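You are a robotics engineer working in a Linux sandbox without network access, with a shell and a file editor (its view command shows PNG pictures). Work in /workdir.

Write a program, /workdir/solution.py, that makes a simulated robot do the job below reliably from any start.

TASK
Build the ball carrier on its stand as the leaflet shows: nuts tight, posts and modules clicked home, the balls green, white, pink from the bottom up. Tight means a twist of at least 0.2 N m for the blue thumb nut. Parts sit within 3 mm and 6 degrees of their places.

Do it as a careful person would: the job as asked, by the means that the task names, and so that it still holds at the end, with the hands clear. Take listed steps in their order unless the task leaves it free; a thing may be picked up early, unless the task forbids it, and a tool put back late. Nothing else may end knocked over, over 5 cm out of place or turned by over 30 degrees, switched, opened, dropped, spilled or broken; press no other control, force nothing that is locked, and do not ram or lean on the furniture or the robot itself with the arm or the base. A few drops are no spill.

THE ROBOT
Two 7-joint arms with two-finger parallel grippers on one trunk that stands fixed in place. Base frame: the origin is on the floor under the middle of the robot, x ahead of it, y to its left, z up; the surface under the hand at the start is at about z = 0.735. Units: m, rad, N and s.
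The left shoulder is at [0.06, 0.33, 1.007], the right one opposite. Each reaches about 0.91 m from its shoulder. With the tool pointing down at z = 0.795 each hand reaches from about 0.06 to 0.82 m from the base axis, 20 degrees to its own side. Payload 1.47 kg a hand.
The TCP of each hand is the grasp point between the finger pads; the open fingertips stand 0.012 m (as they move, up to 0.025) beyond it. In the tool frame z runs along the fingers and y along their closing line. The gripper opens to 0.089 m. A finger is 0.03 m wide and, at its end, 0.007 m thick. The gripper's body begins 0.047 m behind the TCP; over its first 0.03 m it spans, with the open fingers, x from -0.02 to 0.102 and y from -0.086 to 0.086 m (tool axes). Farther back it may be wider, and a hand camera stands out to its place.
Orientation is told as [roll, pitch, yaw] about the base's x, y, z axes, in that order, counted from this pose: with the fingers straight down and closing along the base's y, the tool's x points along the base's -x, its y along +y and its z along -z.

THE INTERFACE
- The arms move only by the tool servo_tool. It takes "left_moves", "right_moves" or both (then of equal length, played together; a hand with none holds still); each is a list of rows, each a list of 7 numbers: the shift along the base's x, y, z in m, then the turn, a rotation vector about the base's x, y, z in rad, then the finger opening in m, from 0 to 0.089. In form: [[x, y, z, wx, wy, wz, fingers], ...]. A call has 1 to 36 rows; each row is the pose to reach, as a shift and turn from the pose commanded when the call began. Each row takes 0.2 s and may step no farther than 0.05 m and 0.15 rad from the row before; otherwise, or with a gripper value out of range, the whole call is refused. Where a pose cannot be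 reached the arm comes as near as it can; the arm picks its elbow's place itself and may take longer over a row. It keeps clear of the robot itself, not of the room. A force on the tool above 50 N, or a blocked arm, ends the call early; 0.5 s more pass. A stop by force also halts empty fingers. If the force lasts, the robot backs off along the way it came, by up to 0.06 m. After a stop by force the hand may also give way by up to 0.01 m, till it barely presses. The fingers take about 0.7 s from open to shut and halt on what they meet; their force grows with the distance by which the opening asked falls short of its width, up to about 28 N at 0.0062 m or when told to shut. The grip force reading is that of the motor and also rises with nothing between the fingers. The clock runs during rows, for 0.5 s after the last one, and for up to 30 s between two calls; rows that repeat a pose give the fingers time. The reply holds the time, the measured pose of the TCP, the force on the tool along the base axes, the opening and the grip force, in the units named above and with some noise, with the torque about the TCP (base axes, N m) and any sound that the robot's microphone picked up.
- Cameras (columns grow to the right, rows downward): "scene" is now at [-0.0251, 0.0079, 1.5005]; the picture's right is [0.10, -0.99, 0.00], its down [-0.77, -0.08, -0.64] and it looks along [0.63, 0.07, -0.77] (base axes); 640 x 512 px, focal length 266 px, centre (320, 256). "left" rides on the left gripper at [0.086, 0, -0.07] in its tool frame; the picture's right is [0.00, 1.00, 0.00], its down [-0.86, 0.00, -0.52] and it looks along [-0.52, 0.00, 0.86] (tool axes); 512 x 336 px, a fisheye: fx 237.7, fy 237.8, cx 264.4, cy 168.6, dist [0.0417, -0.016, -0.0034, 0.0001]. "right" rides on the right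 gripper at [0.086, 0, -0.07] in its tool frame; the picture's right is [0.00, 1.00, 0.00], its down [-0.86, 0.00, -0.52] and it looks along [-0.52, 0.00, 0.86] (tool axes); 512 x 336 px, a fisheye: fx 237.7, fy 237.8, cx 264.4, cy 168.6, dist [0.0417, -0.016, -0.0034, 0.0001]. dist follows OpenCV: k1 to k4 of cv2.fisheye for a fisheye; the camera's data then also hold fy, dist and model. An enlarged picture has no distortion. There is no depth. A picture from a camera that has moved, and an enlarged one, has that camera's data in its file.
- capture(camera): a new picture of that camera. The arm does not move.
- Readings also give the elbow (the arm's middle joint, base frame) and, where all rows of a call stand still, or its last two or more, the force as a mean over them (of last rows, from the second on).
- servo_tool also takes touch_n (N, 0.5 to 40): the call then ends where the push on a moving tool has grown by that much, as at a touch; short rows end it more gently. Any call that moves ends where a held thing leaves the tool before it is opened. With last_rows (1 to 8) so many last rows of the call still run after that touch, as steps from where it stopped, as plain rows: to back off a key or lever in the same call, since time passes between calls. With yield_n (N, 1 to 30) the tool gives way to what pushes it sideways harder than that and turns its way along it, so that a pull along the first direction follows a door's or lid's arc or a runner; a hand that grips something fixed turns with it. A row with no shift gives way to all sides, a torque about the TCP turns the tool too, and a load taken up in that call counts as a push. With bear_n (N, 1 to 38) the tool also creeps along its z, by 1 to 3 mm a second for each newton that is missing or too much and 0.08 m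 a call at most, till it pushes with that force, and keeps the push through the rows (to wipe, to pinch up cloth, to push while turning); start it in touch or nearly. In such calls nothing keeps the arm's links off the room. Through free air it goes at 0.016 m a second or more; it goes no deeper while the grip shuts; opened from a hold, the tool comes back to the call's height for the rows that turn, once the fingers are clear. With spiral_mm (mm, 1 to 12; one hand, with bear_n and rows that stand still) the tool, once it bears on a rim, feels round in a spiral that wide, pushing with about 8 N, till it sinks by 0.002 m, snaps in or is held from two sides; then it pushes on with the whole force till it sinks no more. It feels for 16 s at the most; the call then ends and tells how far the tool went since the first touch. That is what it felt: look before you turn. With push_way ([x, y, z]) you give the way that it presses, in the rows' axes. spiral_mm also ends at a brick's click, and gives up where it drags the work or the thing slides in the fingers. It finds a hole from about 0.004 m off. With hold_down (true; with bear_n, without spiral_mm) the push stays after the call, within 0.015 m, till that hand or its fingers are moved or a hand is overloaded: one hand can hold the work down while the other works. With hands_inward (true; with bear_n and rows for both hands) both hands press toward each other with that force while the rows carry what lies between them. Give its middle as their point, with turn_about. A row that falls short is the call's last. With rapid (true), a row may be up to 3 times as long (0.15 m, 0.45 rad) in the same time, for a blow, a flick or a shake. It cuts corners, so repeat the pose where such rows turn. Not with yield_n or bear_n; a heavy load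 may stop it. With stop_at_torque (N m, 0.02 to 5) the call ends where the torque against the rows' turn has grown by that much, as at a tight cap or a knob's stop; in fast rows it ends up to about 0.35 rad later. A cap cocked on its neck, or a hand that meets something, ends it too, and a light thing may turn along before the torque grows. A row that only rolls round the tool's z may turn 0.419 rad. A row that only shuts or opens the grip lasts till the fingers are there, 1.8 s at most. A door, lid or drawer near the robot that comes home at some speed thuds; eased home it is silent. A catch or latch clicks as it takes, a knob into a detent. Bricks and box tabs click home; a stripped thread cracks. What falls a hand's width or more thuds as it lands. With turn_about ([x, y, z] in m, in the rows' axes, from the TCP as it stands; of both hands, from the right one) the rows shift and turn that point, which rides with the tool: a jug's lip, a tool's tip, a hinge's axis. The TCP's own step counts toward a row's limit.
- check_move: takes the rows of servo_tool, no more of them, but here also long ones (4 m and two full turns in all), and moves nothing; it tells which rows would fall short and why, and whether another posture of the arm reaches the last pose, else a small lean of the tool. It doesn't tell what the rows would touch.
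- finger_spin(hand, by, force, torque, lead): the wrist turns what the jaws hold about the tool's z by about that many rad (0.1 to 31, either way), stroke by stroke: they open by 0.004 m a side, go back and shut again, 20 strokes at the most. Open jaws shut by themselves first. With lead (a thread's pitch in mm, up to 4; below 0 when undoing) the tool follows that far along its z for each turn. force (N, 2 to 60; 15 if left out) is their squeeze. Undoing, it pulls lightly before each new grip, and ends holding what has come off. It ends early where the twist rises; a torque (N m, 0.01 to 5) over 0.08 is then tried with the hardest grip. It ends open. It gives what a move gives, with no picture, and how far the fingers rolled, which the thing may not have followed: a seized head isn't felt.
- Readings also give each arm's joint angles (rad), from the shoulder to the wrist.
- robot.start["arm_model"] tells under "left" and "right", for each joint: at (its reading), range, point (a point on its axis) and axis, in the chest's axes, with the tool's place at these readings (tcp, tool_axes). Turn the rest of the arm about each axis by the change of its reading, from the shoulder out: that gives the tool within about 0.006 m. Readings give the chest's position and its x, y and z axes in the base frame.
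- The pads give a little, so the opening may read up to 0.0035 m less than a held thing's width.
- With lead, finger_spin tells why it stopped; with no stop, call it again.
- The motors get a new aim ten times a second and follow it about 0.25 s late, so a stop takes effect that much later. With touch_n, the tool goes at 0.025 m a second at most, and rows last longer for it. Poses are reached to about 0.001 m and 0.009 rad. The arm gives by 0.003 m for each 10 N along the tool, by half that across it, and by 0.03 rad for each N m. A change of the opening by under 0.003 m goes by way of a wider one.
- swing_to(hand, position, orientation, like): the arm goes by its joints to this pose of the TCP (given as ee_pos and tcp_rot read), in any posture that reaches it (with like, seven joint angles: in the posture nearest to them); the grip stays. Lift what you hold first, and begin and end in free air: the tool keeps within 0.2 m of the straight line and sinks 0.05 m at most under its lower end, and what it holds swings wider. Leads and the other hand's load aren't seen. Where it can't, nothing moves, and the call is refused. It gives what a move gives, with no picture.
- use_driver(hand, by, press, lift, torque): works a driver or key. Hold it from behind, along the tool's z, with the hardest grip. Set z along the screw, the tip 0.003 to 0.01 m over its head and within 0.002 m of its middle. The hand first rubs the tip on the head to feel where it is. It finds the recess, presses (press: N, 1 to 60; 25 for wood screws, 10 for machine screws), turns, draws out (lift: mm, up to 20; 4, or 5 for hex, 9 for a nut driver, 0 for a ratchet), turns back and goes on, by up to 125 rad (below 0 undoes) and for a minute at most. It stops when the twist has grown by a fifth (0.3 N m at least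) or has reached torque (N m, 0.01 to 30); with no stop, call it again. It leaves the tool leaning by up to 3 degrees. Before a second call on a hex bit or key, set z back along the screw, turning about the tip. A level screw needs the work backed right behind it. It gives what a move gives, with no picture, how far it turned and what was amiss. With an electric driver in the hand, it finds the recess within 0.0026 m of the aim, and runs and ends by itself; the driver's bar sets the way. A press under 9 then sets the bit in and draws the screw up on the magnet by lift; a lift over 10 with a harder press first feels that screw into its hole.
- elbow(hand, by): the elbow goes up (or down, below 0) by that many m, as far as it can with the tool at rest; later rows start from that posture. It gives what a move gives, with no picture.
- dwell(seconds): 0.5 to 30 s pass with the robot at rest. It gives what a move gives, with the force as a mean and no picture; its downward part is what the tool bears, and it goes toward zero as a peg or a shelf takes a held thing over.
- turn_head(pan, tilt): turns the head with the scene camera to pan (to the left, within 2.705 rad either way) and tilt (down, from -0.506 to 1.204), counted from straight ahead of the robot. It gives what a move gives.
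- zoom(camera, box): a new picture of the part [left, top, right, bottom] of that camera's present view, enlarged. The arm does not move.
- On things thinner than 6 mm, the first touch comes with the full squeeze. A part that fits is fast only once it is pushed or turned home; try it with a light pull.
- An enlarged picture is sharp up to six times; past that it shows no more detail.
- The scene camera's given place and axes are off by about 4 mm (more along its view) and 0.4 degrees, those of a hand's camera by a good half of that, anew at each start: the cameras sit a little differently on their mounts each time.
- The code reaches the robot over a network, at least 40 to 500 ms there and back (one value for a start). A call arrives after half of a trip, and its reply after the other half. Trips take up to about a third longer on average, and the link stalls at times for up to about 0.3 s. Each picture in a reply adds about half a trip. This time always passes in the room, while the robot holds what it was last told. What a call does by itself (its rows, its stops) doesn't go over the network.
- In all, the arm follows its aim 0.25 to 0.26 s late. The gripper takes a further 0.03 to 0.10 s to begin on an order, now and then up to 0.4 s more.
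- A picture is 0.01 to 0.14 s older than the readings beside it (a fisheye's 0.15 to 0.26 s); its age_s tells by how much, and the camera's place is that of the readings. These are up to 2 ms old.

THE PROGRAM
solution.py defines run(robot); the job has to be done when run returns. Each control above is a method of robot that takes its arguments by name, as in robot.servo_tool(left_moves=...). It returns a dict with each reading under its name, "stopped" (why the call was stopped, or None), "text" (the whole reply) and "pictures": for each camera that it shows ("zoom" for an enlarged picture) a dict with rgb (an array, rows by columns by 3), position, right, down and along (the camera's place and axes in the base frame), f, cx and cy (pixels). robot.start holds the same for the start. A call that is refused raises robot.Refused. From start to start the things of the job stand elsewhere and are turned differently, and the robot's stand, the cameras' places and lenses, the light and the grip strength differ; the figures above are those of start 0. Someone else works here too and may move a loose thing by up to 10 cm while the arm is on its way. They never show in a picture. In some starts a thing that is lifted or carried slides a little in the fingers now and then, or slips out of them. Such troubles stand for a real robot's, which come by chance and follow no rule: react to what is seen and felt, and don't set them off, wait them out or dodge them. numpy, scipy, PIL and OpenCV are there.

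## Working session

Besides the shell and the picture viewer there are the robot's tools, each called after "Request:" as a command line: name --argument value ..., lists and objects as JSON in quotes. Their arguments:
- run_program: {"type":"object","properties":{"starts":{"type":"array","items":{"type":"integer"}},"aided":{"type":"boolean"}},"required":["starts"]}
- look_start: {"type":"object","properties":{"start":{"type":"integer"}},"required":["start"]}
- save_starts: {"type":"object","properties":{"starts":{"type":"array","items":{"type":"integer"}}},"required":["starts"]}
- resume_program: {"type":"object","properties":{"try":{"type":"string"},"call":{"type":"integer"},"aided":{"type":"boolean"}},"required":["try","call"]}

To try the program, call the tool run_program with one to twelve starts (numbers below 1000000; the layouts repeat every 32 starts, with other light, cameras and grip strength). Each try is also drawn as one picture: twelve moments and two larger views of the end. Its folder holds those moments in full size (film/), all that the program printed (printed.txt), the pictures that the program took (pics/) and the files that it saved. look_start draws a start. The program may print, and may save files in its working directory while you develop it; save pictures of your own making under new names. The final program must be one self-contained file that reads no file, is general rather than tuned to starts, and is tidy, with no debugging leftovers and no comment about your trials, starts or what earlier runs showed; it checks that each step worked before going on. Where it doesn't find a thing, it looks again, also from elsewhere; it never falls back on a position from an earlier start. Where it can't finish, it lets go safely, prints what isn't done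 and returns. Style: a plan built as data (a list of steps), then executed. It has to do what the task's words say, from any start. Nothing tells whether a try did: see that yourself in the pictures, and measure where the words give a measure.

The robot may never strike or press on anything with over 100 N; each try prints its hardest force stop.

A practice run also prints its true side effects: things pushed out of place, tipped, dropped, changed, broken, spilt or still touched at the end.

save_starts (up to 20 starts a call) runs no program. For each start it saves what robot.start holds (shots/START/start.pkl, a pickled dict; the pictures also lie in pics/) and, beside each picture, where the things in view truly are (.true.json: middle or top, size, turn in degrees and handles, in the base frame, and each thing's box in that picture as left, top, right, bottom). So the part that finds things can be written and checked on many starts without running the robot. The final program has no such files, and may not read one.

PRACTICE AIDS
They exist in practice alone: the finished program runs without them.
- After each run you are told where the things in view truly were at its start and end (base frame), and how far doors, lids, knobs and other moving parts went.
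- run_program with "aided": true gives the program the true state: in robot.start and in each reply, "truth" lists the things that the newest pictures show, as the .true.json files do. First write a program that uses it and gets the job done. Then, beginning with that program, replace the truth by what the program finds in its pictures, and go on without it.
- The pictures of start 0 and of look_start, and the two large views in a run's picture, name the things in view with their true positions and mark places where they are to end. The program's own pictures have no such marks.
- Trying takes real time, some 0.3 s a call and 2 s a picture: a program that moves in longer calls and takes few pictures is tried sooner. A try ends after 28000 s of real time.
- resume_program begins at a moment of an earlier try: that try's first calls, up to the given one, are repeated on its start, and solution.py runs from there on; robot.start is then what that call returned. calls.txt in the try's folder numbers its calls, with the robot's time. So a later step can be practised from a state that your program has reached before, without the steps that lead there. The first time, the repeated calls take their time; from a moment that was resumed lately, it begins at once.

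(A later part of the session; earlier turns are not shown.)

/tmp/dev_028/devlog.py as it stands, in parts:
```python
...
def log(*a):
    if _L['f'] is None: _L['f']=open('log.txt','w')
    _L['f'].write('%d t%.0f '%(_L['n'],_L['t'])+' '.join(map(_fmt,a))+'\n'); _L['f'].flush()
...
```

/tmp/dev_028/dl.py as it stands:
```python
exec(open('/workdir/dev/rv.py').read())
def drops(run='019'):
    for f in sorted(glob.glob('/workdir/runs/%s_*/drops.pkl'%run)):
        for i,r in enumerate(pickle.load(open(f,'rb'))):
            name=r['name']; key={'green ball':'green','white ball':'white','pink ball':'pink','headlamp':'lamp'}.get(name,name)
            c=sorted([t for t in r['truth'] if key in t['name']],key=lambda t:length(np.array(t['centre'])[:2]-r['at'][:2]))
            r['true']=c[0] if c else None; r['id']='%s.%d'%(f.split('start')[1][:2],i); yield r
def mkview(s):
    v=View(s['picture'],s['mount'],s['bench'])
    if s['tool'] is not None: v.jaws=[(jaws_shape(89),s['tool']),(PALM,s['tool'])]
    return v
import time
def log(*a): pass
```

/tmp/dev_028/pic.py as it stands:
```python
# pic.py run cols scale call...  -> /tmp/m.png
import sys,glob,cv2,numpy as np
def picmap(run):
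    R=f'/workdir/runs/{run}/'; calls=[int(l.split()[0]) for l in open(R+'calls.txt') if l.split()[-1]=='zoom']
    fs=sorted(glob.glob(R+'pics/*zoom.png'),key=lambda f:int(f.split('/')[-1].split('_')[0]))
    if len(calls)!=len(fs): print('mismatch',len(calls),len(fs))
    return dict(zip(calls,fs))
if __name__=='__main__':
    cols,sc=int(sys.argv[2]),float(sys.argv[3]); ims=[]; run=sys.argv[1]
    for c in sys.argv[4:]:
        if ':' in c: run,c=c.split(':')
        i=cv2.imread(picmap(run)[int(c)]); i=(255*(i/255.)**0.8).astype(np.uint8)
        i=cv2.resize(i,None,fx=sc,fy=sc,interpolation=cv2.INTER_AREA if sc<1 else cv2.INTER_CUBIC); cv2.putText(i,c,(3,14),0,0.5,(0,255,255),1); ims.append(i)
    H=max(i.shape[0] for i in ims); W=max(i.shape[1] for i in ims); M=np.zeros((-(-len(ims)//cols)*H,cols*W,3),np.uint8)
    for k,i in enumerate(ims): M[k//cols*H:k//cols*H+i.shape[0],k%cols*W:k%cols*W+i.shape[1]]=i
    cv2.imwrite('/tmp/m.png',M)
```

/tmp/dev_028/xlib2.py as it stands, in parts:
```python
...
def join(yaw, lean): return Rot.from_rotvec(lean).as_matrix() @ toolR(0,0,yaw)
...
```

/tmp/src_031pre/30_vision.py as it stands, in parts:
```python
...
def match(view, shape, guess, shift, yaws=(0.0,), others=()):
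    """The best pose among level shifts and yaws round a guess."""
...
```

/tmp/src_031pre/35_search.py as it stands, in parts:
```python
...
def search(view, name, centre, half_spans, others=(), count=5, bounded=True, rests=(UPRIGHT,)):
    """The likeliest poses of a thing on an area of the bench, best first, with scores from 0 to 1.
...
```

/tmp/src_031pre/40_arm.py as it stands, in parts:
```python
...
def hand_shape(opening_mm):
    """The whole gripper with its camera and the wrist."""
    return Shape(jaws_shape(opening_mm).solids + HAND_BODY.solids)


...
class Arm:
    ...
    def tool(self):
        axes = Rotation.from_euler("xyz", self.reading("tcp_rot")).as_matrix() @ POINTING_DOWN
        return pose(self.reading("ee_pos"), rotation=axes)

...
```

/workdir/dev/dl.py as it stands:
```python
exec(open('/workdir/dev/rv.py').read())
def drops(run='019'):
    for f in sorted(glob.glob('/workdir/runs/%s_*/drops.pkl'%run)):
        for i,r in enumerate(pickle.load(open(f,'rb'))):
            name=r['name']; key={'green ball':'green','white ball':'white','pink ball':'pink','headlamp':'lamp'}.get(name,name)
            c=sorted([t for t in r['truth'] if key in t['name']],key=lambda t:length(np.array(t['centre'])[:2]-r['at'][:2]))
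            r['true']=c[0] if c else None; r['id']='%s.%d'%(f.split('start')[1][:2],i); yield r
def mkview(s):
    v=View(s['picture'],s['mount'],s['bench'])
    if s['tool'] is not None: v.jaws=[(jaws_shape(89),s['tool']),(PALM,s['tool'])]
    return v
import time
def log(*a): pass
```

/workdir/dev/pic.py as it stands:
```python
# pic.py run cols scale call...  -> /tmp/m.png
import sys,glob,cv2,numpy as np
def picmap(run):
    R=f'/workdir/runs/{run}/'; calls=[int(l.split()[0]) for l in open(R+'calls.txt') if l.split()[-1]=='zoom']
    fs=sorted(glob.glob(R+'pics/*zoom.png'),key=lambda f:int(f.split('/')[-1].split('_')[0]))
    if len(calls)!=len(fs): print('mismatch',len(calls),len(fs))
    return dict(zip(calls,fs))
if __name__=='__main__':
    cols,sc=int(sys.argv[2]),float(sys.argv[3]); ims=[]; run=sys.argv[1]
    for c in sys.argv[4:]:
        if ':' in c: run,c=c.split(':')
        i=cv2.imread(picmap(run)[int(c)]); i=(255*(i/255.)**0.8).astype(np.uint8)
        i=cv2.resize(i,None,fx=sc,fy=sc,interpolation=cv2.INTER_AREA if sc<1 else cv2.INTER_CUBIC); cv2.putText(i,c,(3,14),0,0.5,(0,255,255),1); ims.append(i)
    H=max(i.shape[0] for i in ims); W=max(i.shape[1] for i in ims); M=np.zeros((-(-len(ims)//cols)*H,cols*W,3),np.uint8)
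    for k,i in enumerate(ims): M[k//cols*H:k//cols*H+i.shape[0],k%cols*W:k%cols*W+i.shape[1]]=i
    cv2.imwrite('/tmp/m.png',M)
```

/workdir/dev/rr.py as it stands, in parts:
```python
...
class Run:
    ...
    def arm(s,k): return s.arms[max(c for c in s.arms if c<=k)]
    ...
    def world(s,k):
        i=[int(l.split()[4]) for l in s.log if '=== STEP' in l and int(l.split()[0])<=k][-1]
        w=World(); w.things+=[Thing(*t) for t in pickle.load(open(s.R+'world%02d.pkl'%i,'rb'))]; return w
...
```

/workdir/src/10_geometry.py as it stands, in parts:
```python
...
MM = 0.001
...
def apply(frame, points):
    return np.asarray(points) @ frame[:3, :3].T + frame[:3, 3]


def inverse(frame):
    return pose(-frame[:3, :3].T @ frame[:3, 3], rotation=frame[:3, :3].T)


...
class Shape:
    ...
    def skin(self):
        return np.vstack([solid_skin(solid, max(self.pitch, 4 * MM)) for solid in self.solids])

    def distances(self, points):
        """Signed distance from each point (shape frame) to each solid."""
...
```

```bash
cd /workdir; cat dev/rr.py | head -60; grep -E "^(49[6-9]|50[01]) " runs/031_start100/arms.txt; sed -n '/^499 /,/^502 /p' runs/031_start100/log.txt | cut -c1-250;  python dev/pic.py 031_start96 3 0.75 685 687 689 692 694 697
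```

```text
# reviews of held parts, rebuilt from a run's pictures and log
exec(open('/workdir/dev/dl.py').read())
import json,re
sys.path.insert(0,'/workdir/dev'); from pic import picmap
def parse_frame(s):
    m=re.match(r'\[(\S+) (\S+) (\S+) y(\S+?)(?: t(\S+),(\S+))?\]',s); x,y,z,yaw=map(float,m.groups()[:4]); t=[float(v or 0) for v in m.groups()[4:]]
    return moved(pose([x*MM,y*MM,z*MM+TABLE_Z],np.radians(yaw)),rotation_vector=np.radians([*t,0]))
class Run:
    def __init__(s,run):
        s.run=run; s.R='/workdir/runs/%s/'%run; s.pics=picmap(run); s.log=open(s.R+'log.txt').read().replace('np.float64','').splitlines(); s.mount={}; s.bench={}
        for l in s.log:
            if m:=re.match(r'(\d+) \S+ calibrated (\w+) \d+ \S+ \((.*?)\) \((.*?)\)',l):
                s.mount[m[2]]=pose(np.array(m[3].split(),float)*MM,rotation=turn(np.radians(np.array(m[4].split(),float))))
                ks=[k for k in s.pics if k<=int(m[1])][-4:]; s.bench[m[2]]=np.median([View(s.picture(k)).bench for k in ks],0)
        s.arms={}
        for l in open(s.R+'arms.txt'):
            if m:=re.match(r'(\d+) \w+ ([lr]) (\[.*?\]) (\[.*?\]) q .* w (\S+)',l): s.arms[int(m[1])]=({'l':'left','r':'right'}[m[2]],pose(eval(m[3]),rotation=Rotation.from_euler('xyz',eval(m[4])).as_matrix()@POINTING_DOWN),float(m[5]))
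    def picture(s,k):
        d=json.load(open(s.pics[k][:-3]+'json')); d['rgb']=cv2.imread(s.pics[k])[...,::-1]
        return d
    def arm(s,k): return s.arms[max(c for c in s.arms if c<=k)]
    def view(s,k):
        side,tool,w=s.arm(k); v=View(s.picture(k),s.mount[side],s.bench[side]); v.jaws=[(jaws_shape(round(w/MM)),tool),(PALM,tool)]; return v
    def world(s,k):
        i=[int(l.split()[4]) for l in s.log if '=== STEP' in l and int(l.split()[0])<=k][-1]
        w=World(); w.things+=[Thing(*t) for t in pickle.load(open(s.R+'world%02d.pkl'%i,'rb'))]; return w
    def reviews(s,name,first=True):
        cur=None
        for l in s.log:
            if m:=re.match(r'\d+ \S+ MOVE (.*?) (left|right)',l): cur=m[1]
            if ' review ' in l and cur==name:
                k=int(l.split()[0]); yield k,parse_frame(re.search(r'\[.*?\]',l)[0]),l
                if first: cur=None
497 servo_tool l [0.6509, 0.1545, 0.9503] [0.0, -0.347, -2.089] q [0.23, 0.632, -0.098, 1.216, 0.384, 1.436, 1.121] e [0.2697, 0.286, 1.2131] w 0.012
498 servo_tool l [0.6494, 0.155, 0.9411] [0.0, -0.347, -2.089] q [0.232, 0.628, -0.098, 1.25, 0.386, 1.41, 1.112] e [0.2705, 0.2871, 1.2136] w 0.012
499 servo_tool l [0.6496, 0.1548, 0.9327] [0.0, -0.345, -2.089] q [0.234, 0.632, -0.098, 1.265, 0.386, 1.389, 1.107] e [0.2705, 0.2827, 1.2111] w 0.012
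500 servo_tool l [0.65, 0.1547, 0.9326] [0.0, -0.346, -2.087] q [0.234, 0.634, -0.098, 1.264, 0.386, 1.389, 1.107] e [0.2705, 0.2827, 1.2111] w 0.012
501 servo_tool l [0.6497, 0.1551, 0.9323] [-0.002, -0.337, -2.089] q [0.237, 0.63, -0.099, 1.271, 0.379, 1.384, 1.108] e [0.2696, 0.2858, 1.2101] w 0.012
499 t1550    > servo_tool stopped in row 11 (left hand): TOUCH
499 t1550 lowered 5.15 [650.2 152.8 61.1 y-90.2 t-0.0,-0.2] (-0.40 -0.20 0.80) (0.02 -0.01 -0.01)
500 t1552    > servo_tool stopped in row 7 (left hand): TOUCH
500 t1552 lowered 5.05 [650.5 152.5 61.0 y-90.1 t-0.1,-0.1] (-0.90 0.00 1.50) (0.05 -0.01 0.02)
501 t1555    > servo_tool stopped in row 11 (left hand): TOUCH
501 t1555 lowered 4.74 [650.6 154.1 60.7 y-90.2 t0.4,-0.3] (1.50 0.00 1.00) (0.11 -0.01 -0.01)
505 t1557 review [649.5 152.5 79.3 y-90.2 t-0.1,0.1] kept 0.74 [648.8 151.4 79.9 y-90.4 t-0.3,0.1] slid 0.80 [648.9 151.5 80.4 y-90.2 t-1.5,0.7] 12.00
506 t1557 sight deck 0.91 [623.7 158.8 46.0 y-90.5] [624.1 158.9 46.0 y-90.3]
508 t1560 above [649.3 152.2 68.5 y-90.4 t-0.3,0.1] [649.6 152.6 56.0 y-90.5]
509 t1563    > servo_tool stopped in row 9 (left hand): TOUCH
509 t1563 lowered 5.36 [649.7 152.7 61.3 y-90.3 t-0.1,0.0] (-0.10 0.20 0.30) (0.07 0.04 0.01)
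510 t1565    > servo_tool stopped in row 7 (left hand): TOUCH
510 t1565 lowered 5.35 [650.1 153.0 61.3 y-90.4 t0.0,0.0] (-1.70 1.10 2.10) (0.03 -0.01 0.00)
511 t1567    > servo_tool stopped in row 10 (left hand): TOUCH
511 t1567 lowered 5.14 [650.9 153.6 61.1 y-90.3 t0.3,-0.2] (0.10 -0.70 1.10) (0.09 -0.02 0.00)
515 t1570 review [650.1 152.4 78.5 y-90.3 t0.2,-0.1] kept 0.63 [649.4 151.4 79.0 y-90.0 t0.2,0.1] slid 0.69 [649.3 151.3 79.2 y-90.3 t-1.7,1.1] 12.00
516 t1570 sight deck 0.85 [623.7 159.0 46.0 y-90.5] [623.7 158.8 46.0 y-90.5]
518 t1573 above [650.1 153.4 69.2 y-90.6 t0.2,0.1] [650.2 153.8 56.0 y-90.5]
519 t1575    > servo_tool stopped in row 10 (left hand): TOUCH
519 t1575 lowered 5.71 [649.6 153.4 61.7 y-90.6 t0.2,0.1] (-0.80 0.30 0.00) (0.02 -0.02 0.01)
520 t1577    > servo_tool stopped in row 7 (left hand): TOUCH
520 t1577 lowered 5.60 [649.8 153.6 61.6 y-90.6 t0.3,0.1] (0.20 0.20 0.80) (0.07 0.00 0.04)
521 t1580    > servo_tool stopped in row 11 (left hand): TOUCH
521 t1580 lowered 5.28 [651.7 154.8 61.3 y-90.6 t0.6,-0.1] (-0.70 -0.70 1.50) (0.25 0.07 -0.01)
525 t1582 review [649.9 151.9 78.9 y-90.6 t0.1,-0.1] kept 0.66 [648.9 149.9 79.7 y-90.7] slid 0.70 [648.6 149.4 79.2 y-90.6 t-2.6,1.4] 12.00
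526 t1582 sight deck 0.91 [623.7 158.7 46.0 y-90.5] [623.7 159.0 46.0 y-90.5]
528 t1586 above [649.1 151.1 68.3 y-90.7] [649.1 151.5 56.0 y-90.5]
529 t1588    > servo_tool stopped in row 6 (left hand): TOUCH
529 t1588 lowered 8.75 [649.3 151.7 64.7 y-90.7 t-0.1,-0.1] (0.00 -0.60 0.90) (-0.01 -0.03 -0.01)
530 t1596    > servo_tool the left tool went since the first touch: [0.0033, -0.0021, -0.0036] / stopped in row 6 (left hand): it sank and bears again, or is held from two sides
530 t1596 pressed [651.3 153.0 61.4 y-90.0 t1.4,0.4] (-0.10 0.90 0.20)
531 t1598    > servo_tool stopped in row 6 (left hand): TOUCH
531 t1598 lowered 5.23 [651.9 153.4 61.2 y-90.0 t1.5,0.3] (-1.00 -1.00 1.10) (0.06 0.08 -0.01)
532 t1600    > servo_tool stopped in row 10 (left hand): TOUCH
532 t1600 lowered 4.81 [652.9 154.7 60.8 y-90.0 t1.8,0.3] (-0.70 0.00 1.50) (0.16 0.08 0.00)
536 t1603 review [649.8 153.0 78.3 y-90.5 t-0.1,0.2] kept 0.60 [648.6 151.4 79.1 y-90.3 t-0.2,0.3] slid 0.69 [648.3 150.7 78.3 y-90.4 t-3.7,2.2] 12.00
537 t1603 sight deck 0.85 [624.4 158.6 46.0 y-90.6] [623.7 158.7 46.0 y-90.5]
539 t1606 above [651.0 152.9 68.5 y-90.8 t-0.2,0.2] [650.4 152.4 56.0 y-90.6]
540 t1608    > servo_tool stopped in row 9 (left hand): TOUCH
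540 t1608 lowered 5.86 [651.3 153.3 61.8 y-90.7 t-0.1,0.2] (0.90 0.00 0.60) (0.07 0.04 -0.02)
541 t1610    > servo_tool stopped in row 6 (left hand): TOUCH
541 t1610 lowered 5.86 [651.5 153.4 61.8 y-90.7 t-0.1,0.2] (-0.20 0.30 2.60) (0.08 0.03 0.01)
542 t1613    > servo_tool stopped in row 10 (left hand): TOUCH
542 t1613 lowered 5.62 [651.7 154.0 61.6 y-90.9 t0.2,0.1] (-1.00 0.80 1.80) (0.19 0.02 -0.01)
546 t1615 review [650.8 151.9 79.9 y-90.8 t-0.2,0.1] kept 0.62 [651.0 151.3 80.0 y-90.8 t-0.3,0.2] slid 0.70 [650.4 150.4 78.9 y-90.7 t-4.2,2.3] 12.00
547 t1615 sight deck 0.82 [624.5 158.5 46.0 y-90.5] [624.4 158.6 46.0 y-90.6]
549 t1618 above [652.2 151.4 68.8 y-90.8 t-0.3,0.2] [651.3 151.8 56.0 y-90.5]
550 t1620    > servo_tool stopped in row 6 (left hand): TOUCH
550 t1620 lowered 9.83 [652.6 152.4 65.8 y-90.8 t-0.2,0.1] (0.70 0.60 1.30) (-0.02 0.01 0.00)
551 t1637    > servo_tool the left tool went since the first touch: [0.0038, 0.0071, -0.0065]
551 t1637 pressed [653.0 159.5 59.5 y-90.3 t-0.4,1.3] (0.60 1.30 2.50)
552 t1639    > servo_tool stopped in row 7 (left hand): TOUCH
552 t1639 lowered 3.53 [652.9 159.3 59.5 y-90.3 t-0.5,1.4] (0.30 1.40 1.90) (0.16 -0.16 0.04)
553 t1642    > servo_tool stopped in row 10 (left hand): TOUCH
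553 t1642 lowered 3.41 [653.7 159.2 59.4 y-90.2 t-0.4,1.4] (0.70 1.60 2.70) (0.02 0.00 0.00)
557 t1645 review [649.7 151.7 79.1 y-90.3 t-0.3,0.1] kept 0.49 [649.2 150.2 79.7 y-90.6 t-0.5,-0.0] slid 0.68 [646.7 145.7 78.6 y-90.0 t-6.9,3.6] 12.00
558 t1645 sight deck 0.87 [624.1 158.9 46.0 y-89.9] [624.5 158.5 46.0 y-90.5]
560 t1648 above [648.9 152.9 68.7 y-90.1 t-0.5,0.0] [649.3 153.4 56.0 y-89.9]
561 t1650    > servo_tool stopped in row 6 (left hand): TOUCH
561 t1650 lowered 10.11 [649.1 152.9 66.1 y-90.1 t-0.5,-0.1] (-0.60 0.40 -0.60) (0.03 -0.03 0.02)
565 t1652 review [649.8 151.1 79.8 y-90.1 t-0.5,-0.1] kept 0.50 [649.1 150.9 80.0 y-89.9 t-0.6,0.0] slid 0.70 [647.0 147.1 78.3 y-89.9 t-6.9,3.5] 12.00
566 t1652 sight deck 0.86 [624.3 159.1 46.0 y-90.0] [624.1 158.9 46.0 y-89.9]
568 t1655 above [649.8 152.5 68.9 y-90.0 t-0.6,0.2] [650.3 153.2 56.0 y-90.0]
569 t1657    > servo_tool stopped in row 6 (left hand): TOUCH
569 t1657 lowered 10.14 [650.5 152.5 66.1 y-89.9 t-0.6,0.1] (0.60 -0.30 -0.60) (-0.01 0.02 -0.02)
570 t1674    > servo_tool the left tool went since the first touch: [-0.0022, 0.0003, 0.0]
570 t1674 pressed [648.3 152.2 66.1 y-88.8 t-0.6,0.1] (0.80 -0.50 1.90)
574 t1676 review [650.4 153.8 79.5 y-91.0 t0.3,0.2] kept 0.58 [649.6 151.8 80.3 y-91.6 t0.1,-0.1] slid 0.69 [648.7 150.5 78.4 y-90.8 t-5.8,3.7] 12.00
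575 t1676 sight deck 0.89 [624.2 158.8 46.0 y-90.1] [624.3 159.1 46.0 y-90.0]
577 t1680 above [651.4 156.2 68.4 y-91.2 t0.4,-0.1] [651.4 154.7 56.0 y-90.1]
578 t1682    > servo_tool stopped in row 10 (left hand): TOUCH
578 t1682 lowered 5.62 [651.8 154.4 61.6 y-91.2 t0.4,-0.1] (1.20 -0.90 0.60) (0.01 0.04 0.04)
579 t1684    > servo_tool stopped in row 6 (left hand): TOUCH
579 t1684 lowered 5.59 [651.9 154.7 61.6 y-91.2 t0.6,-0.0] (0.10 0.00 0.80) (0.08 0.02 -0.01)
580 t1687    > servo_tool stopped in row 10 (left hand): TOUCH
580 t1687 lowered 5.34 [652.0 155.6 61.3 y-91.3 t0.7,-0.3] (0.10 0.30 0.20) (0.15 -0.03 -0.01)
584 t1689 review [650.8 153.5 79.5 y-91.2 t0.2,0.1] kept 0.56 [650.2 153.1 79.7 y-91.3 t0.1,0.0] slid 0.69 [649.8 152.6 79.5 y-91.0 t-5.0,3.4] 12.00
585 t1689 sight deck 0.87 [624.3 158.9 46.0 y-90.1] [624.2 158.8 46.0 y-90.1]
587 t1692 above [649.4 150.8 68.9 y-91.3 t0.1,0.0] [649.1 150.9 56.0 y-90.1]
588 t1694    > servo_tool stopped in row 5 (left hand): TOUCH
588 t1694 lowered 10.73 [649.7 151.8 66.7 y-91.2 t0.1,0.0] (0.20 0.10 0.00) (-0.05 0.01 0.00)
589 t1702    > servo_tool the left tool went since the first touch: [0.0015, 0.0015, -0.0053] / stopped in row 6 (left hand): it sank and bears again, or is held from two sides
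589 t1702 pressed [651.4 155.6 61.5 y-91.2 t1.3,0.1] (-0.50 -0.70 0.60)
590 t1704    > servo_tool stopped in row 6 (left hand): TOUCH
590 t1704 lowered 5.12 [652.2 155.4 61.1 y-91.2 t1.4,0.0] (-0.80 -0.30 1.20) (0.05 -0.02 0.05)
591 t1706    > servo_tool stopped in row 11 (left hand): TOUCH
591 t1706 lowered 4.83 [652.5 156.8 60.9 y-91.3 t1.8,-0.2] (0.20 -0.20 1.40) (0.18 -0.13 0.00)
595 t1709 review [650.7 153.0 79.2 y-90.3 t0.0,-0.2] kept 0.61 [649.9 151.3 79.8 y-90.6 t-0.2,-0.4] slid 0.75 [649.2 150.3 78.7 y-90.1 t-6.5,3.8] 12.00
596 t1709 sight deck 0.84 [624.0 159.0 46.0 y-90.1] [624.3 158.9 46.0 y-90.1]
598 t1712 above [651.6 153.3 68.9 y-90.1 t-0.2,-0.4] [651.4 153.3 56.0 y-90.1]
599 t1714    > servo_tool stopped in row 5 (left hand): TOUCH
599 t1714 lowered 10.95 [650.8 153.7 66.9 y-90.1 t-0.2,-0.4] (-0.40 0.20 0.10) (-0.01 0.03 -0.02)
603 t1716 review [650.8 152.8 79.4 y-90.1 t-0.2,-0.4] kept 0.58 [651.0 152.8 79.4 y-90.0 t-0.1,-0.3] slid 0.64 [652.2 155.1 84.0 y-90.1 t-2.9,1.8] 12.00
604 t1716 sight deck 0.88 [624.0 158.9 46.0 y-90.0] [624.0 159.0 46.0 y-90.1]
606 t1719 above [648.2 152.5 69.6 y-90.0 t-0.1,-0.3] [648.7 152.6 56.0 y-90.0]
607 t1720    > servo_tool stopped in row 5 (left hand): TOUCH
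607 t1720 lowered 11.33 [648.4 152.6 67.3 y-90.0 t-0.1,-0.3] (0.50 -0.30 0.60) (-0.03 -0.01 0.01)
608 t1731    > servo_tool the left tool went since the first touch: [0.002, 0.0015, -0.0051] / stopped in row 6 (left hand): it sank and bears again, or is held from two sides
608 t1731 pressed [650.6 154.4 61.9 y-90.0 t-0.0,-0.2] (0.40 -0.40 1.00)
609 t1733    > servo_tool stopped in row 6 (left hand): TOUCH
609 t1733 lowered 5.79 [651.2 154.6 61.8 y-90.0 t0.1,-0.3] (-0.50 1.00 1.30) (0.05 -0.02 0.03)
610 t1735    > servo_tool stopped in row 9 (left hand): TOUCH
610 t1735 lowered 5.96 [651.9 155.2 62.0 y-89.9 t0.2,-0.3] (-0.60 0.70 0.60) (0.16 -0.01 0.01)
611 t1737 TROUBLE the post did not go home 
616 t1749 review [685.2 -117.7 41.6 y15.0 t0.4,1.2] kept 0.59 [686.6 -120.0 42.2 y15.3 t0.2,1.2] slid 0.85 [686.0 -120.0 43.9 y15.1 t-1.5,-4.2] 12.00
618 t1752    > servo_tool stopped in row 5 (left hand): TOUCH
618 t1752 above [686.1 -116.8 26.0 y14.9 t0.2,1.2] [685.3 -117.3 13.1 y15.0 t0.4,0.9]
619 t1753    > servo_tool stopped in row 4 (left hand): TOUCH
619 t1753 lowered 12.89 [686.0 -116.9 26.0 y14.9 t0.2,1.2] (-0.60 0.40 1.00) (-0.04 -0.03 0.00)
620 t1760    > servo_tool the left tool went since the first touch: [-0.0018, -0.0008, -0.008] / stopped in row 6 (left hand): it sank and bears again, or is held from two sides
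620 t1760 pressed [682.8 -117.1 17.9 y14.9 t0.6,1.8] (0.80 -0.40 0.10)
621 t1762    > servo_tool stopped in row 4 (left hand): TOUCH
621 t1762 lowered 4.72 [683.0 -117.2 17.9 y14.9 t0.7,1.8] (-0.30 -0.50 0.60) (0.05 0.04 0.01)
629 t1771 MOVE post right 19 4.41 [685.3 -117.3 13.1 y15.0 t0.4,0.9] to None (0, 0, 0, 20, np.float64(0.0), np.float64(20.0))
632 t1782 inspect post 0.96 [683.6 -117.0 13.2 y15.0 t-0.1,0.1] [685.3 -117.3 13.1 y15.0 t0.4,0.9]
635 t1788 closed 12.10 12.00 (27.50) (0.48 -0.01 0.59) elbow (-4.76 16.86 0.18)
638 t1798 review [650.6 152.9 80.7 y-90.3] kept 0.68 [651.0 153.6 81.0 y-89.8 t-0.3,-0.2] slid 0.82 [651.0 153.7 82.0 y-90.3 t-1.2,1.1] 12.10
639 t1798 sight deck 0.80 [623.4 160.9 46.0 y-89.9] [624.0 158.9 46.0 y-90.0]
641 t1802 above [648.5 155.8 69.9 y-89.8 t0.1,-0.0] [649.4 155.0 56.0 y-89.9]
642 t1805    > servo_tool stopped in row 15 (right hand): TOUCH
642 t1805 lowered 0.66 [649.3 155.2 56.6 y-89.8 t0.0,0.0] (0.10 0.40 1.10) (-0.04 0.03 0.02)
643 t1808    > servo_tool heard: snap / stopped in row 9 (right hand): TOUCH heard: snap
643 t1808 lowered -0.23 [650.3 156.2 55.8 y-89.9 t0.1,-0.2] (0.30 -0.50 0.90) (0.00 -0.10 0.00)
643 t1808 seated [650.3 156.2 55.8 y-89.9 t0.1,-0.2] [649.4 155.0 56.0 y-89.9]
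645 t1811 === STEP 12 post real 2241
649 t1815 MOVE post right 20 4.44 [684.7 -163.1 15.0 y90.0] to None (0, 0, 0, 20, np.float64(0.0), np.float64(20.0))
652 t1825 inspect post 0.97 [683.4 -161.8 15.0 y90.0 t-0.0,0.6] [684.7 -163.1 15.0 y90.0]
655 t1831 closed 11.90 12.00 (28.00) (0.30 -0.24 0.15) elbow (-8.29 20.49 -1.65)
655 t1831 DROP post 29 [559.9 132.2 44.9 y-99.9 t-0.6,1.5]
656 t1838 TROUBLE test drop 
670 t1865 examine post (512.30 213.87 750.00) 3 0.82 [457.5 191.2 9.2 y18.0 t-24.0,66.3] exam010
670 t1865 found post [457.5 191.2 9.2 y20.9 t-25.2,65.9] True
670 t1865 MOVE post left 14 16.61 [457.5 191.2 9.2 y20.9 t-25.2,65.9] to None (1, 0, 0, -52, np.float64(-0.0), np.float64(20.0))
672 t1896 inspect post 0.63 [457.4 192.1 8.7 y20.0 t-24.5,67.8] [457.5 191.2 9.2 y20.9 t-25.2,65.9]
672 t1896 TROUBLE the post lies otherwise than was planned for 
678 t1906 MOVE post left 20 18.98 [457.4 192.1 8.7 y20.0 t-24.5,67.8] to None (2, 0, 0, -52, np.float64(-0.0), np.float64(20.0))
681 t1918 inspect post 0.80 [457.6 191.3 8.7 y20.9 t-25.5,66.7] [457.4 192.1 8.7 y20.0 t-24.5,67.8]
684 t1924 closed 15.20 15.60 (27.70) (-0.03 0.18 0.26) elbow (8.45 48.13 -5.51)
688 t1930 review [598.4 207.2 79.9 y-90.2 t-0.0,-0.2] kept 0.54 [598.8 205.9 79.1 y-89.8 t-0.4,-0.7] slid 0.43 [601.4 208.6 78.3 y-90.1 t2.8,-2.4] 15.20
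689 t1930 sight deck 0.63 [624.6 159.9 46.0 y-89.5] [623.4 160.9 46.0 y-89.9]
691 t1933 above [598.0 205.5 70.3 y-89.6] [598.1 205.6 56.0 y-89.5]
692 t1935    > servo_tool stopped in row 7 (left hand): TOUCH
692 t1935 lowered 9.90 [598.1 205.4 65.9 y-89.7 t-0.1,-0.0] (-0.30 -0.60 0.60) (-0.01 0.01 0.02)
696 t1937 review [598.2 204.9 79.2 y-89.7 t-0.1,-0.0] kept 0.48 [598.5 205.1 79.6 y-89.6 t-0.1,-0.1] slid 0.52 [593.8 201.4 80.7 y-89.7 t-3.1,3.7] 15.20
697 t1937 sight deck 0.65 [625.3 160.5 46.0 y-89.6] [624.6 159.9 46.0 y-89.5]
699 t1941 above [598.7 206.1 68.1 y-89.6 t-0.1,-0.1] [599.0 206.4 56.0 y-89.6]
700 t1942    > servo_tool stopped in row 4 (left hand): TOUCH
700 t1942 lowered 10.48 [598.7 205.9 66.5 y-89.6 t-0.1,-0.1] (0.70 0.70 0.70) (-0.01 -0.01 0.00)
701 t1947    > servo_tool the left tool went since the first touch: [-0.0016, -0.0007, -0.0088] / heard: snap / stopped in row 6 (left hand): it sank and bears again, or is held from two sides heard: snap
701 t1947 pressed [596.7 204.4 57.4 y-89.5 t-1.0,0.1] (0.80 0.50 0.20)
701 t1947 seated [596.7 204.4 57.4 y-89.5 t-1.0,0.1] [599.0 206.4 56.0 y-89.6]
703 t1950 === STEP 13 post real 2409
707 t1954 MOVE post right 10 1.67 [684.7 -209.1 15.0 y90.0] to None (0, 0, 0, 10, np.float64(0.0), np.float64(20.0))
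710 t1962 inspect post 0.95 [683.6 -208.0 13.5 y90.0 t-0.5,-0.2] [684.7 -209.1 15.0 y90.0]
713 t1968 closed 12.00 12.00 (28.30) (0.62 0.31 0.56) elbow (3.10 -21.06 -1.08)
717 t1980 review [599.8 154.7 80.2 y-89.5 t-0.3,-0.1] kept 0.73 [599.4 155.5 80.3 y-89.4 t-0.2,-0.2] slid 0.70 [598.8 154.8 76.8 y-89.5 t-0.5,0.1] 12.00
718 t1980 sight deck 0.90 [623.5 161.4 46.0 y-90.2] [625.3 160.5 46.0 y-89.6]
720 t1984 above [597.4 156.7 70.4 y-90.3 t-0.1,-0.1] [597.5 155.5 56.0 y-90.2]
721 t1987    > servo_tool heard: snap / stopped in row 15 (right hand): TOUCH heard: snap
721 t1987 lowered -0.12 [597.1 155.9 55.9 y-90.3 t-0.2,-0.0] (0.10 1.80 0.10) (0.00 0.04 0.05)
721 t1987 seated [597.1 155.9 55.9 y-90.3 t-0.2,-0.0] [597.5 155.5 56.0 y-90.2]
723 t1990 === STEP 14 teal frame real 2445
727 t1995 MOVE teal frame left 0 0.13 [411.3 143.6 -0.0 y67.6] to None (0, 0, 0, 0, np.float64(0.0), np.float64(5.0))
730 t2001 inspect teal frame 0.72 [411.2 143.3 0.0 y67.7] [411.3 143.6 -0.0 y67.6]
733 t2006 closed 64.80 64.40 (28.00) (-0.47 -0.10 0.27) elbow (0.09 0.56 0.77)
735 t2016 review [623.5 180.4 245.4 y-90.1 t-0.0,-0.1] kept 0.84 [623.1 180.1 245.6 y-90.2 t-0.0,0.5] slid 0.82 [623.2 180.1 245.6 y-90.2 t0.0,0.8] 64.80
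736 t2016 sight deck 0.78 [623.4 159.3 46.0 y-90.4] [623.5 161.4 46.0 y-90.2]
738 t2019 above [623.4 179.0 235.1 y-90.3 t0.1,0.0] [623.6 179.3 126.0 y-90.4]
739 t2023    > servo_tool stopped in row 18 (left hand): TOUCH
739 t2023 lowered 82.11 [623.6 178.8 208.1 y-90.2 t0.1,0.0] (0.30 0.70 0.30) (0.02 -0.03 0.02)
742 t2026 review [623.3 179.4 245.2 y-90.3 t0.1,0.0] kept 0.82 [623.7 179.7 245.3 y-90.3 t0.1,0.6] slid 0.82 [623.5 179.7 245.0 y-90.2 t0.0,1.3] 64.80
743 t2026 sight deck 0.82 [623.6 159.4 46.0 y-90.4] [623.4 159.3 46.0 y-90.4]
745 t2029 above [623.6 179.7 235.1 y-90.3 t0.1,0.1] [623.8 179.4 126.0 y-90.4]
746 t2037 lowered 44.94 [624.5 178.8 170.9 y-90.3 t0.2,0.1] (-0.60 2.50 0.30) (0.03 0.04 0.00)
746 t2037 seated [624.5 178.8 170.9 y-90.3 t0.2,0.1] [623.8 179.4 126.0 y-90.4]
749 t2040 verify 0.86 [624.9 179.9 126.4 y-90.3 t-0.2,0.9] [623.8 179.4 126.0 y-90.4]
749 t2040 === STEP 15 purple frame real 2498
753 t2044 MOVE purple frame left 0 0.14 [454.2 347.1 -0.0 y-6.8] to None (0, 0, 0, 0, np.float64(0.0), np.float64(5.0))
756 t2049 inspect purple frame 0.77 [454.3 346.6 0.0 y-6.8] [454.2 347.1 -0.0 y-6.8]
759 t2054 closed 64.80 64.40 (27.90) (0.51 0.54 -0.73) elbow (-0.97 -1.51 -1.18)
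762 t2066 review [623.2 179.3 245.4 y-90.5 t-0.0,-0.2] kept 0.85 [624.7 179.5 245.4 y-90.8 t-0.1,0.3] slid 0.88 [624.6 179.5 245.1 y-90.7 t-0.0,0.9] 64.80
763 t2066 sight deck 0.80 [623.6 159.3 46.0 y-90.4] [623.6 159.4 46.0 y-90.4]
765 t2068 above [622.9 179.7 234.4 y-90.5 t-0.1,-0.1] [623.7 179.3 208.0 y-90.4]
766 t2070    > servo_tool stopped in row 7 (left hand): TOUCH
766 t2070 lowered 23.17 [623.7 179.2 231.2 y-90.5 t-0.1,-0.1] (0.00 0.20 0.20) (-0.02 0.01 -0.01)
769 t2073 review [623.2 179.0 244.4 y-90.5 t-0.1,-0.1] kept 0.86 [623.0 179.0 244.5 y-90.4 t-0.0,0.5] slid 0.87 [623.0 179.0 244.3 y-90.4 t0.0,1.0] 64.80
770 t2073 sight deck 0.86 [623.6 159.6 46.0 y-90.3] [623.6 159.3 46.0 y-90.4]
772 t2076 above [624.0 179.4 235.1 y-90.4 t0.1,-0.1] [623.7 179.6 208.0 y-90.3]
773 t2080 lowered 4.72 [623.7 179.4 212.7 y-90.4 t0.1,-0.1] (-0.90 -0.20 0.80) (-0.01 0.01 -0.01)
773 t2080 seated [623.7 179.4 212.7 y-90.4 t0.1,-0.1] [623.7 179.6 208.0 y-90.3]
776 t2083 verify 0.77 [623.7 179.3 208.2 y-90.1 t-0.1,1.3] [623.7 179.6 208.0 y-90.3]
776 t2083 === STEP 16 green ball real 2551
780 t2087 MOVE green ball left -10 0.43 [490.5 -232.7 -0.0 y-0.0] to None (0,)
781 t2087 refused it found no way there; nothing moved
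783 t2095 inspect green ball 0.89 [490.9 -234.2 -0.0 y0.0] [490.5 -232.7 -0.0 y-0.0]
786 t2100 closed 51.70 52.00 (27.60) (0.55 -0.13 0.57) elbow (-61.53 -55.72 -44.87)
789 t2116 sight deck 0.83 [623.6 160.1 46.0 y-90.3] [623.6 159.6 46.0 y-90.3]
791 t2119 above [623.9 179.2 220.2 y-90.3 t0.0,-0.1] [623.7 180.1 56.0 y-90.3]
792 t2122 lowered 149.28 [623.7 179.8 205.3 y-90.3 t0.0,-0.1] (0.10 0.20 -0.40) (-0.01 0.00 -0.01)
792 t2122 seated [623.7 179.8 205.3 y-90.3 t0.0,-0.1] [623.7 180.1 56.0 y-90.3]
793 t2123    > servo_tool heard: thud heard: thud
795 t2125 verify 0.6341011 [623.7 180.1 56.0 y-90.3] [623.7 180.1 56.0 y-90.3]
795 t2125 === STEP 17 white ball real 2590
799 t2129 MOVE white ball right 28 4.53 [868.1 -124.9 -0.0 y-0.0] to [464.9 70.7 0.0 y0.0] (0,)
802 t2142 inspect white ball 0 [868.1 -124.9 -0.0 y-0.0] [868.1 -124.9 -0.0 y-0.0]
802 t2142 TROUBLE the white ball is not where it was 
815 t2166 examine white ball (215.23 516.82 750.00) 3 0.00 None exam011
825 t2192 examine white ball (868.14 -124.86 750.00) 3 0.28 [857.0 -68.7 55.1 y-0.4 t10.3,-2.6] exam012
843 t2228 TROUBLE the white ball is nowhere to be seen 
857 t2252 examine white ball (262.29 460.94 750.00) 3 0.00 None exam013
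867 t2281 examine white ball (868.14 -124.86 750.00) 3 0.26 [857.9 -65.1 51.5 y-0.2 t7.4,-1.8] exam014
885 t2317 TROUBLE the white ball is nowhere to be seen 
899 t2341 examine white ball (185.82 537.41 750.00) 3 0.00 None exam015
905 t2356 examine white ball (265.23 455.06 750.00) 3 0.00 None exam016
915 t2382 examine white ball (868.14 -124.86 750.00) 3 0.27 [915.8 -36.9 32.2 y0.0 t-6.4,0.5] exam017
933 t2417 TROUBLE the white ball is nowhere to be seen 
947 t2440 examine white ball (250.53 478.59 750.00) 3 0.00 None exam018
954 t2454 examine white ball (185.82 534.47 750.00) 3 0.00 None exam019
964 t2480 examine white ball (868.14 -124.86 750.00) 3 0.00 None exam020
982 t2516 TROUBLE the white ball is nowhere to be seen 
996 t2536 examine white ball (185.82 531.53 750.00) 3 0.00 None exam021
1006 t2564 examine white ball (868.14 -124.86 750.00) 3 0.23 [987.4 -154.4 4.7 y-1.2 t-4.6,21.7] exam022
1024 t2599 TROUBLE the white ball is nowhere to be seen 
1038 t2618 examine white ball (185.82 534.47 750.00) 3 0.00 None exam023
1048 t2645 examine white ball (868.14 -124.86 750.00) 3 0.00 None exam024
1066 t2681 TROUBLE the white ball is nowhere to be seen 
1080 t2701 examine white ball (185.82 534.47 750.00) 3 0.00 None exam025
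1087 t2718 examine white ball (238.76 490.35 750.00) 3 0.00 None exam026
1097 t2746 examine white ball (868.14 -124.86 750.00) 3 0.00 None exam027
1115 t2781 TROUBLE the white ball is nowhere to be seen 
1129 t2801 examine white ball (218.17 513.88 750.00) 3 0.00 None exam028
1139 t2824 examine white ball (271.11 -450.85 750.00) 3 0.00 None exam029
1146 t2845 examine white ball (868.14 -124.86 750.00) 3 0.27 [854.6 -70.0 55.8 y-0.3 t11.0,-2.4] exam030
1164 t2881 TROUBLE the white ball is nowhere to be seen 
1166 t2884 === STEP 18 pink ball real 3148
1170 t2887 MOVE pink ball left 0 0.00 [484.9 -49.3 0.0 y0.0] to None (0,)
1173 t2894 inspect pink ball 0.95 [486.4 -50.4 0.0 y-0.0] [484.9 -49.3 0.0 y0.0]
1176 t2899 closed 51.50 52.00 (28.10) (0.49 0.14 -0.05) elbow (6.38 9.23 0.31)
1179 t2914 sight deck 0.84 [623.1 159.4 46.0 y-90.4] [623.6 160.1 46.0 y-90.3]
1181 t2917 above [622.8 179.6 220.2 y-90.4 t0.1,0.2] [623.3 179.4 160.0 y-90.4]
1182 t2920 lowered 44.52 [623.0 179.7 204.5 y-90.4 t0.1,0.2] (-0.20 0.00 -0.30) (0.04 -0.03 -0.02)
1182 t2920 seated [623.0 179.7 204.5 y-90.4 t0.1,0.2] [623.3 179.4 160.0 y-90.4]
1183 t2921    > servo_tool heard: thud heard: thud
1185 t2923 verify 0.4718757 [623.3 179.4 160.0 y-90.4] [623.3 179.4 160.0 y-90.4]
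1185 t2923 === STEP 19 cross real 3180
1189 t2927 MOVE cross left 0 0.00 [438.3 484.8 -0.0 y50.5] to None (0, 30, 0, 0, np.float64(0.0), np.float64(8.0))
1192 t2933 inspect cross 0.63 [438.3 483.9 -0.0 y50.7] [438.3 484.8 -0.0 y50.5]
1195 t2938 closed 17.70 17.70 (28.00) (0.38 0.29 -0.03) elbow (0.12 -2.74 0.31)
1198 t2951 review [622.3 179.4 245.2 y-90.4 t-0.1,0.1] kept 0.73 [622.1 178.3 245.2 y-90.5 t-0.1,0.2] slid 0.78 [622.0 178.3 245.2 y-90.3 t-0.6,0.6] 17.70
1199 t2951 sight deck 0.83 [623.5 158.9 46.0 y-90.4] [623.1 159.4 46.0 y-90.4]
1201 t2954 above [623.6 179.4 235.8 y-90.5 t-0.1,0.2] [623.6 178.9 218.0 y-90.4]
1202 t2957 lowered 4.83 [623.7 179.1 222.8 y-90.5 t-0.1,0.2] (1.20 -0.30 -0.60) (0.00 0.03 0.04)
1202 t2957 seated [623.7 179.1 222.8 y-90.5 t-0.1,0.2] [623.6 178.9 218.0 y-90.4]
1205 t2960 verify 0.83 [623.6 179.1 218.2 y-89.9 t-0.5,-0.4] [623.6 178.9 218.0 y-90.4]
```

View /tmp/m.png

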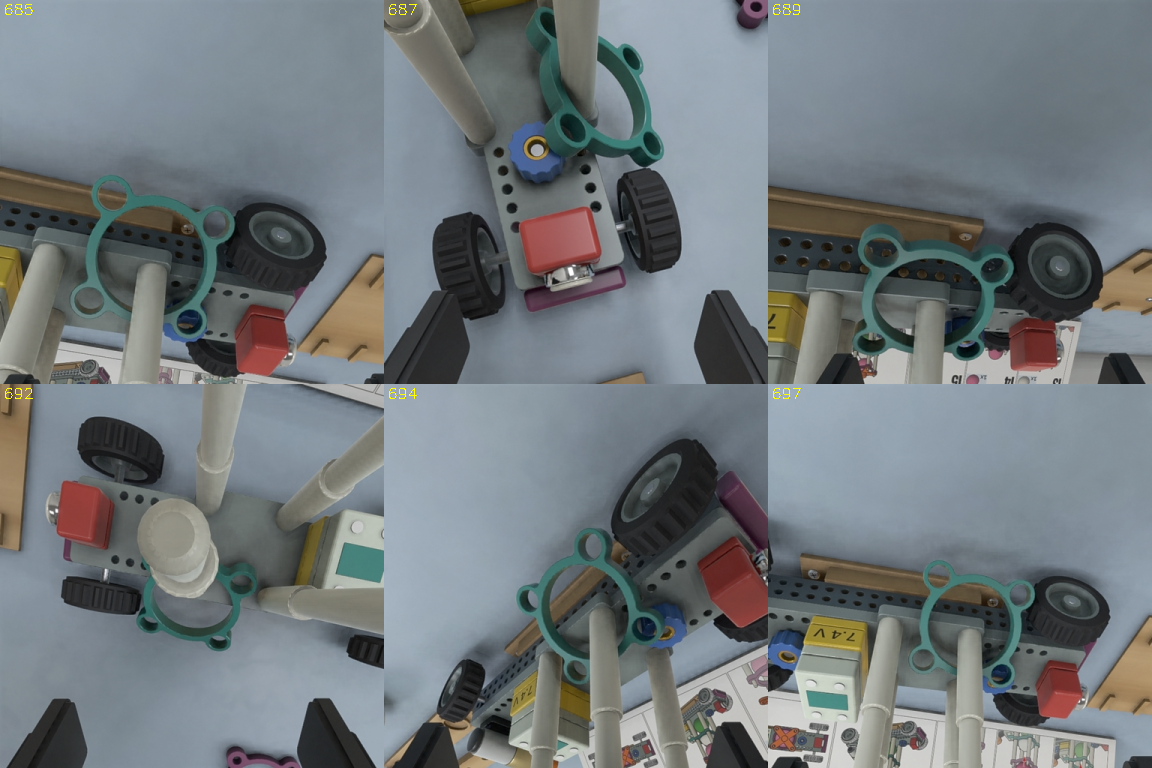

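```bash
cd /workdir; python - <<'E'
import glob,re,collections
tot=0; slips=[]; grips=0; moved=0
for d in sorted(glob.glob('runs/0[23]*_start*')):
    try: L=open(d+'/log.txt').read().splitlines()
    except: continue
    if len(L)<300: continue
    tot+=1; cur=None; tc=None; n=0
    for l in L:
        if m:=re.match(r'\d+ t(\d+) MOVE (.*?) (left|right)',l): cur=m[2]
        if m:=re.match(r'\d+ t(\d+) closed',l): tc=int(m[1]); grips+=1; n+=1
        if 'TROUBLE' in l and ('left the tool' in l or 'left the hand' in l):
            r=re.search(r'row (\d+)',l); slips.append((d[5:],cur,n,r and r[1]))
        if 'is not where it was' in l: moved+=1
print(tot,grips,len(slips),moved)
print(' | '.join('%s %s #%s r%s'%s for s in slips))
E
```

```text
26 717 33 8
020_start2 receiver #3 rNone | 020_start2 nut #9 r8 | 020_start2 motor #13 r18 | 020_start2 receiver #16 rNone | 020_start2 post #20 r18 | 020_start2 motor #27 rNone | 023_start36 deck #2 r8 | 023_start36 battery #18 r13 | 023_start37 purple frame #20 r12 | 023_start37 cross #26 r21 | 023_start38 deck #3 r9 | 023_start38 nut #10 r23 | 023_start38 motor #15 r9 | 023_start42 receiver #2 r19 | 023_start42 wheelset #14 r16 | 029_start77 receiver #1 r7 | 029_start77 nut #9 r19 | 029_start77 post #22 rNone | 029_start77 post #26 rNone | 029_start77 post #27 rNone | 029_start77 post #32 r11 | 029_start77 post #33 r11 | 029_start82 battery #9 r32 | 029_start82 receiver #12 rNone | 029_start82 post #18 r14 | 031_start100 wheelset #4 r9 | 031_start100 post #17 r16 | 031_start111 motor #11 r11 | 031_start111 post #15 r17 | 031_start115 receiver #15 r19 | 031_start115 post #18 r17 | 031_start96 deck #1 r32 | 031_start96 deck #2 rNone
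```

```bash
cd /workdir; cat dev/dl.py; cat > /tmp/b1.py <<'E'
exec(open('/workdir/dev/rr.py').read())
r=Run('031_start100'); w=r.world(500); side,tool,wd=r.arm(500)
hs=hand_shape(12)
for t in w.things:
    if t.name=='post' and t.state!='built': continue
    d=hs.distances(apply(inverse(tool),t.skin))
    if d.min()<0.03:
        i,j=np.unravel_index(d.argmin(),d.shape); print(t.name,t.state,round(d.min()/MM,1),'solid',j,'at',(apply(inverse(tool),t.skin[i])/MM).round(),(t.skin[i]/MM).round())
print(tool.round(3))
E
python /tmp/b1.py; python dev/pic.py 031_start100 3 0.75 494 495 496; ls runs/031_start100/film; grep -E "^(49[4-9]) " runs/031_start100/calls.txt
```

```text
exec(open('/workdir/dev/rv.py').read())
def drops(run='019'):
    for f in sorted(glob.glob('/workdir/runs/%s_*/drops.pkl'%run)):
        for i,r in enumerate(pickle.load(open(f,'rb'))):
            name=r['name']; key={'green ball':'green','white ball':'white','pink ball':'pink','headlamp':'lamp'}.get(name,name)
            c=sorted([t for t in r['truth'] if key in t['name']],key=lambda t:length(np.array(t['centre'])[:2]-r['at'][:2]))
            r['true']=c[0] if c else None; r['id']='%s.%d'%(f.split('start')[1][:2],i); yield r
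def mkview(s):
    v=View(s['picture'],s['mount'],s['bench'])
    if s['tool'] is not None: v.jaws=[(jaws_shape(89),s['tool']),(PALM,s['tool'])]
    return v
import time
def log(*a): pass
post built 8.5 solid 10 at [ 28. -26. -46.] [648. 204. 966.]
[[ 0.46  0.87 -0.17  0.65]
 [ 0.82 -0.49 -0.29  0.15]
 [-0.34  0.   -0.94  0.93]
 [ 0.    0.    0.    1.  ]]
00_0s.png
01_65s.png
02_126s.png
03_217s.png
04_364s.png
05_686s.png
06_983s.png
07_1292s.png
08_1588s.png
09_1954s.png
10_2413s.png
11_2966s.png
494 1544.1 s zoom
495 1544.2 s zoom
496 1544.7 s zoom
497 1545.9 s servo_tool
498 1547.1 s servo_tool
499 1549.8 s servo_tool
```

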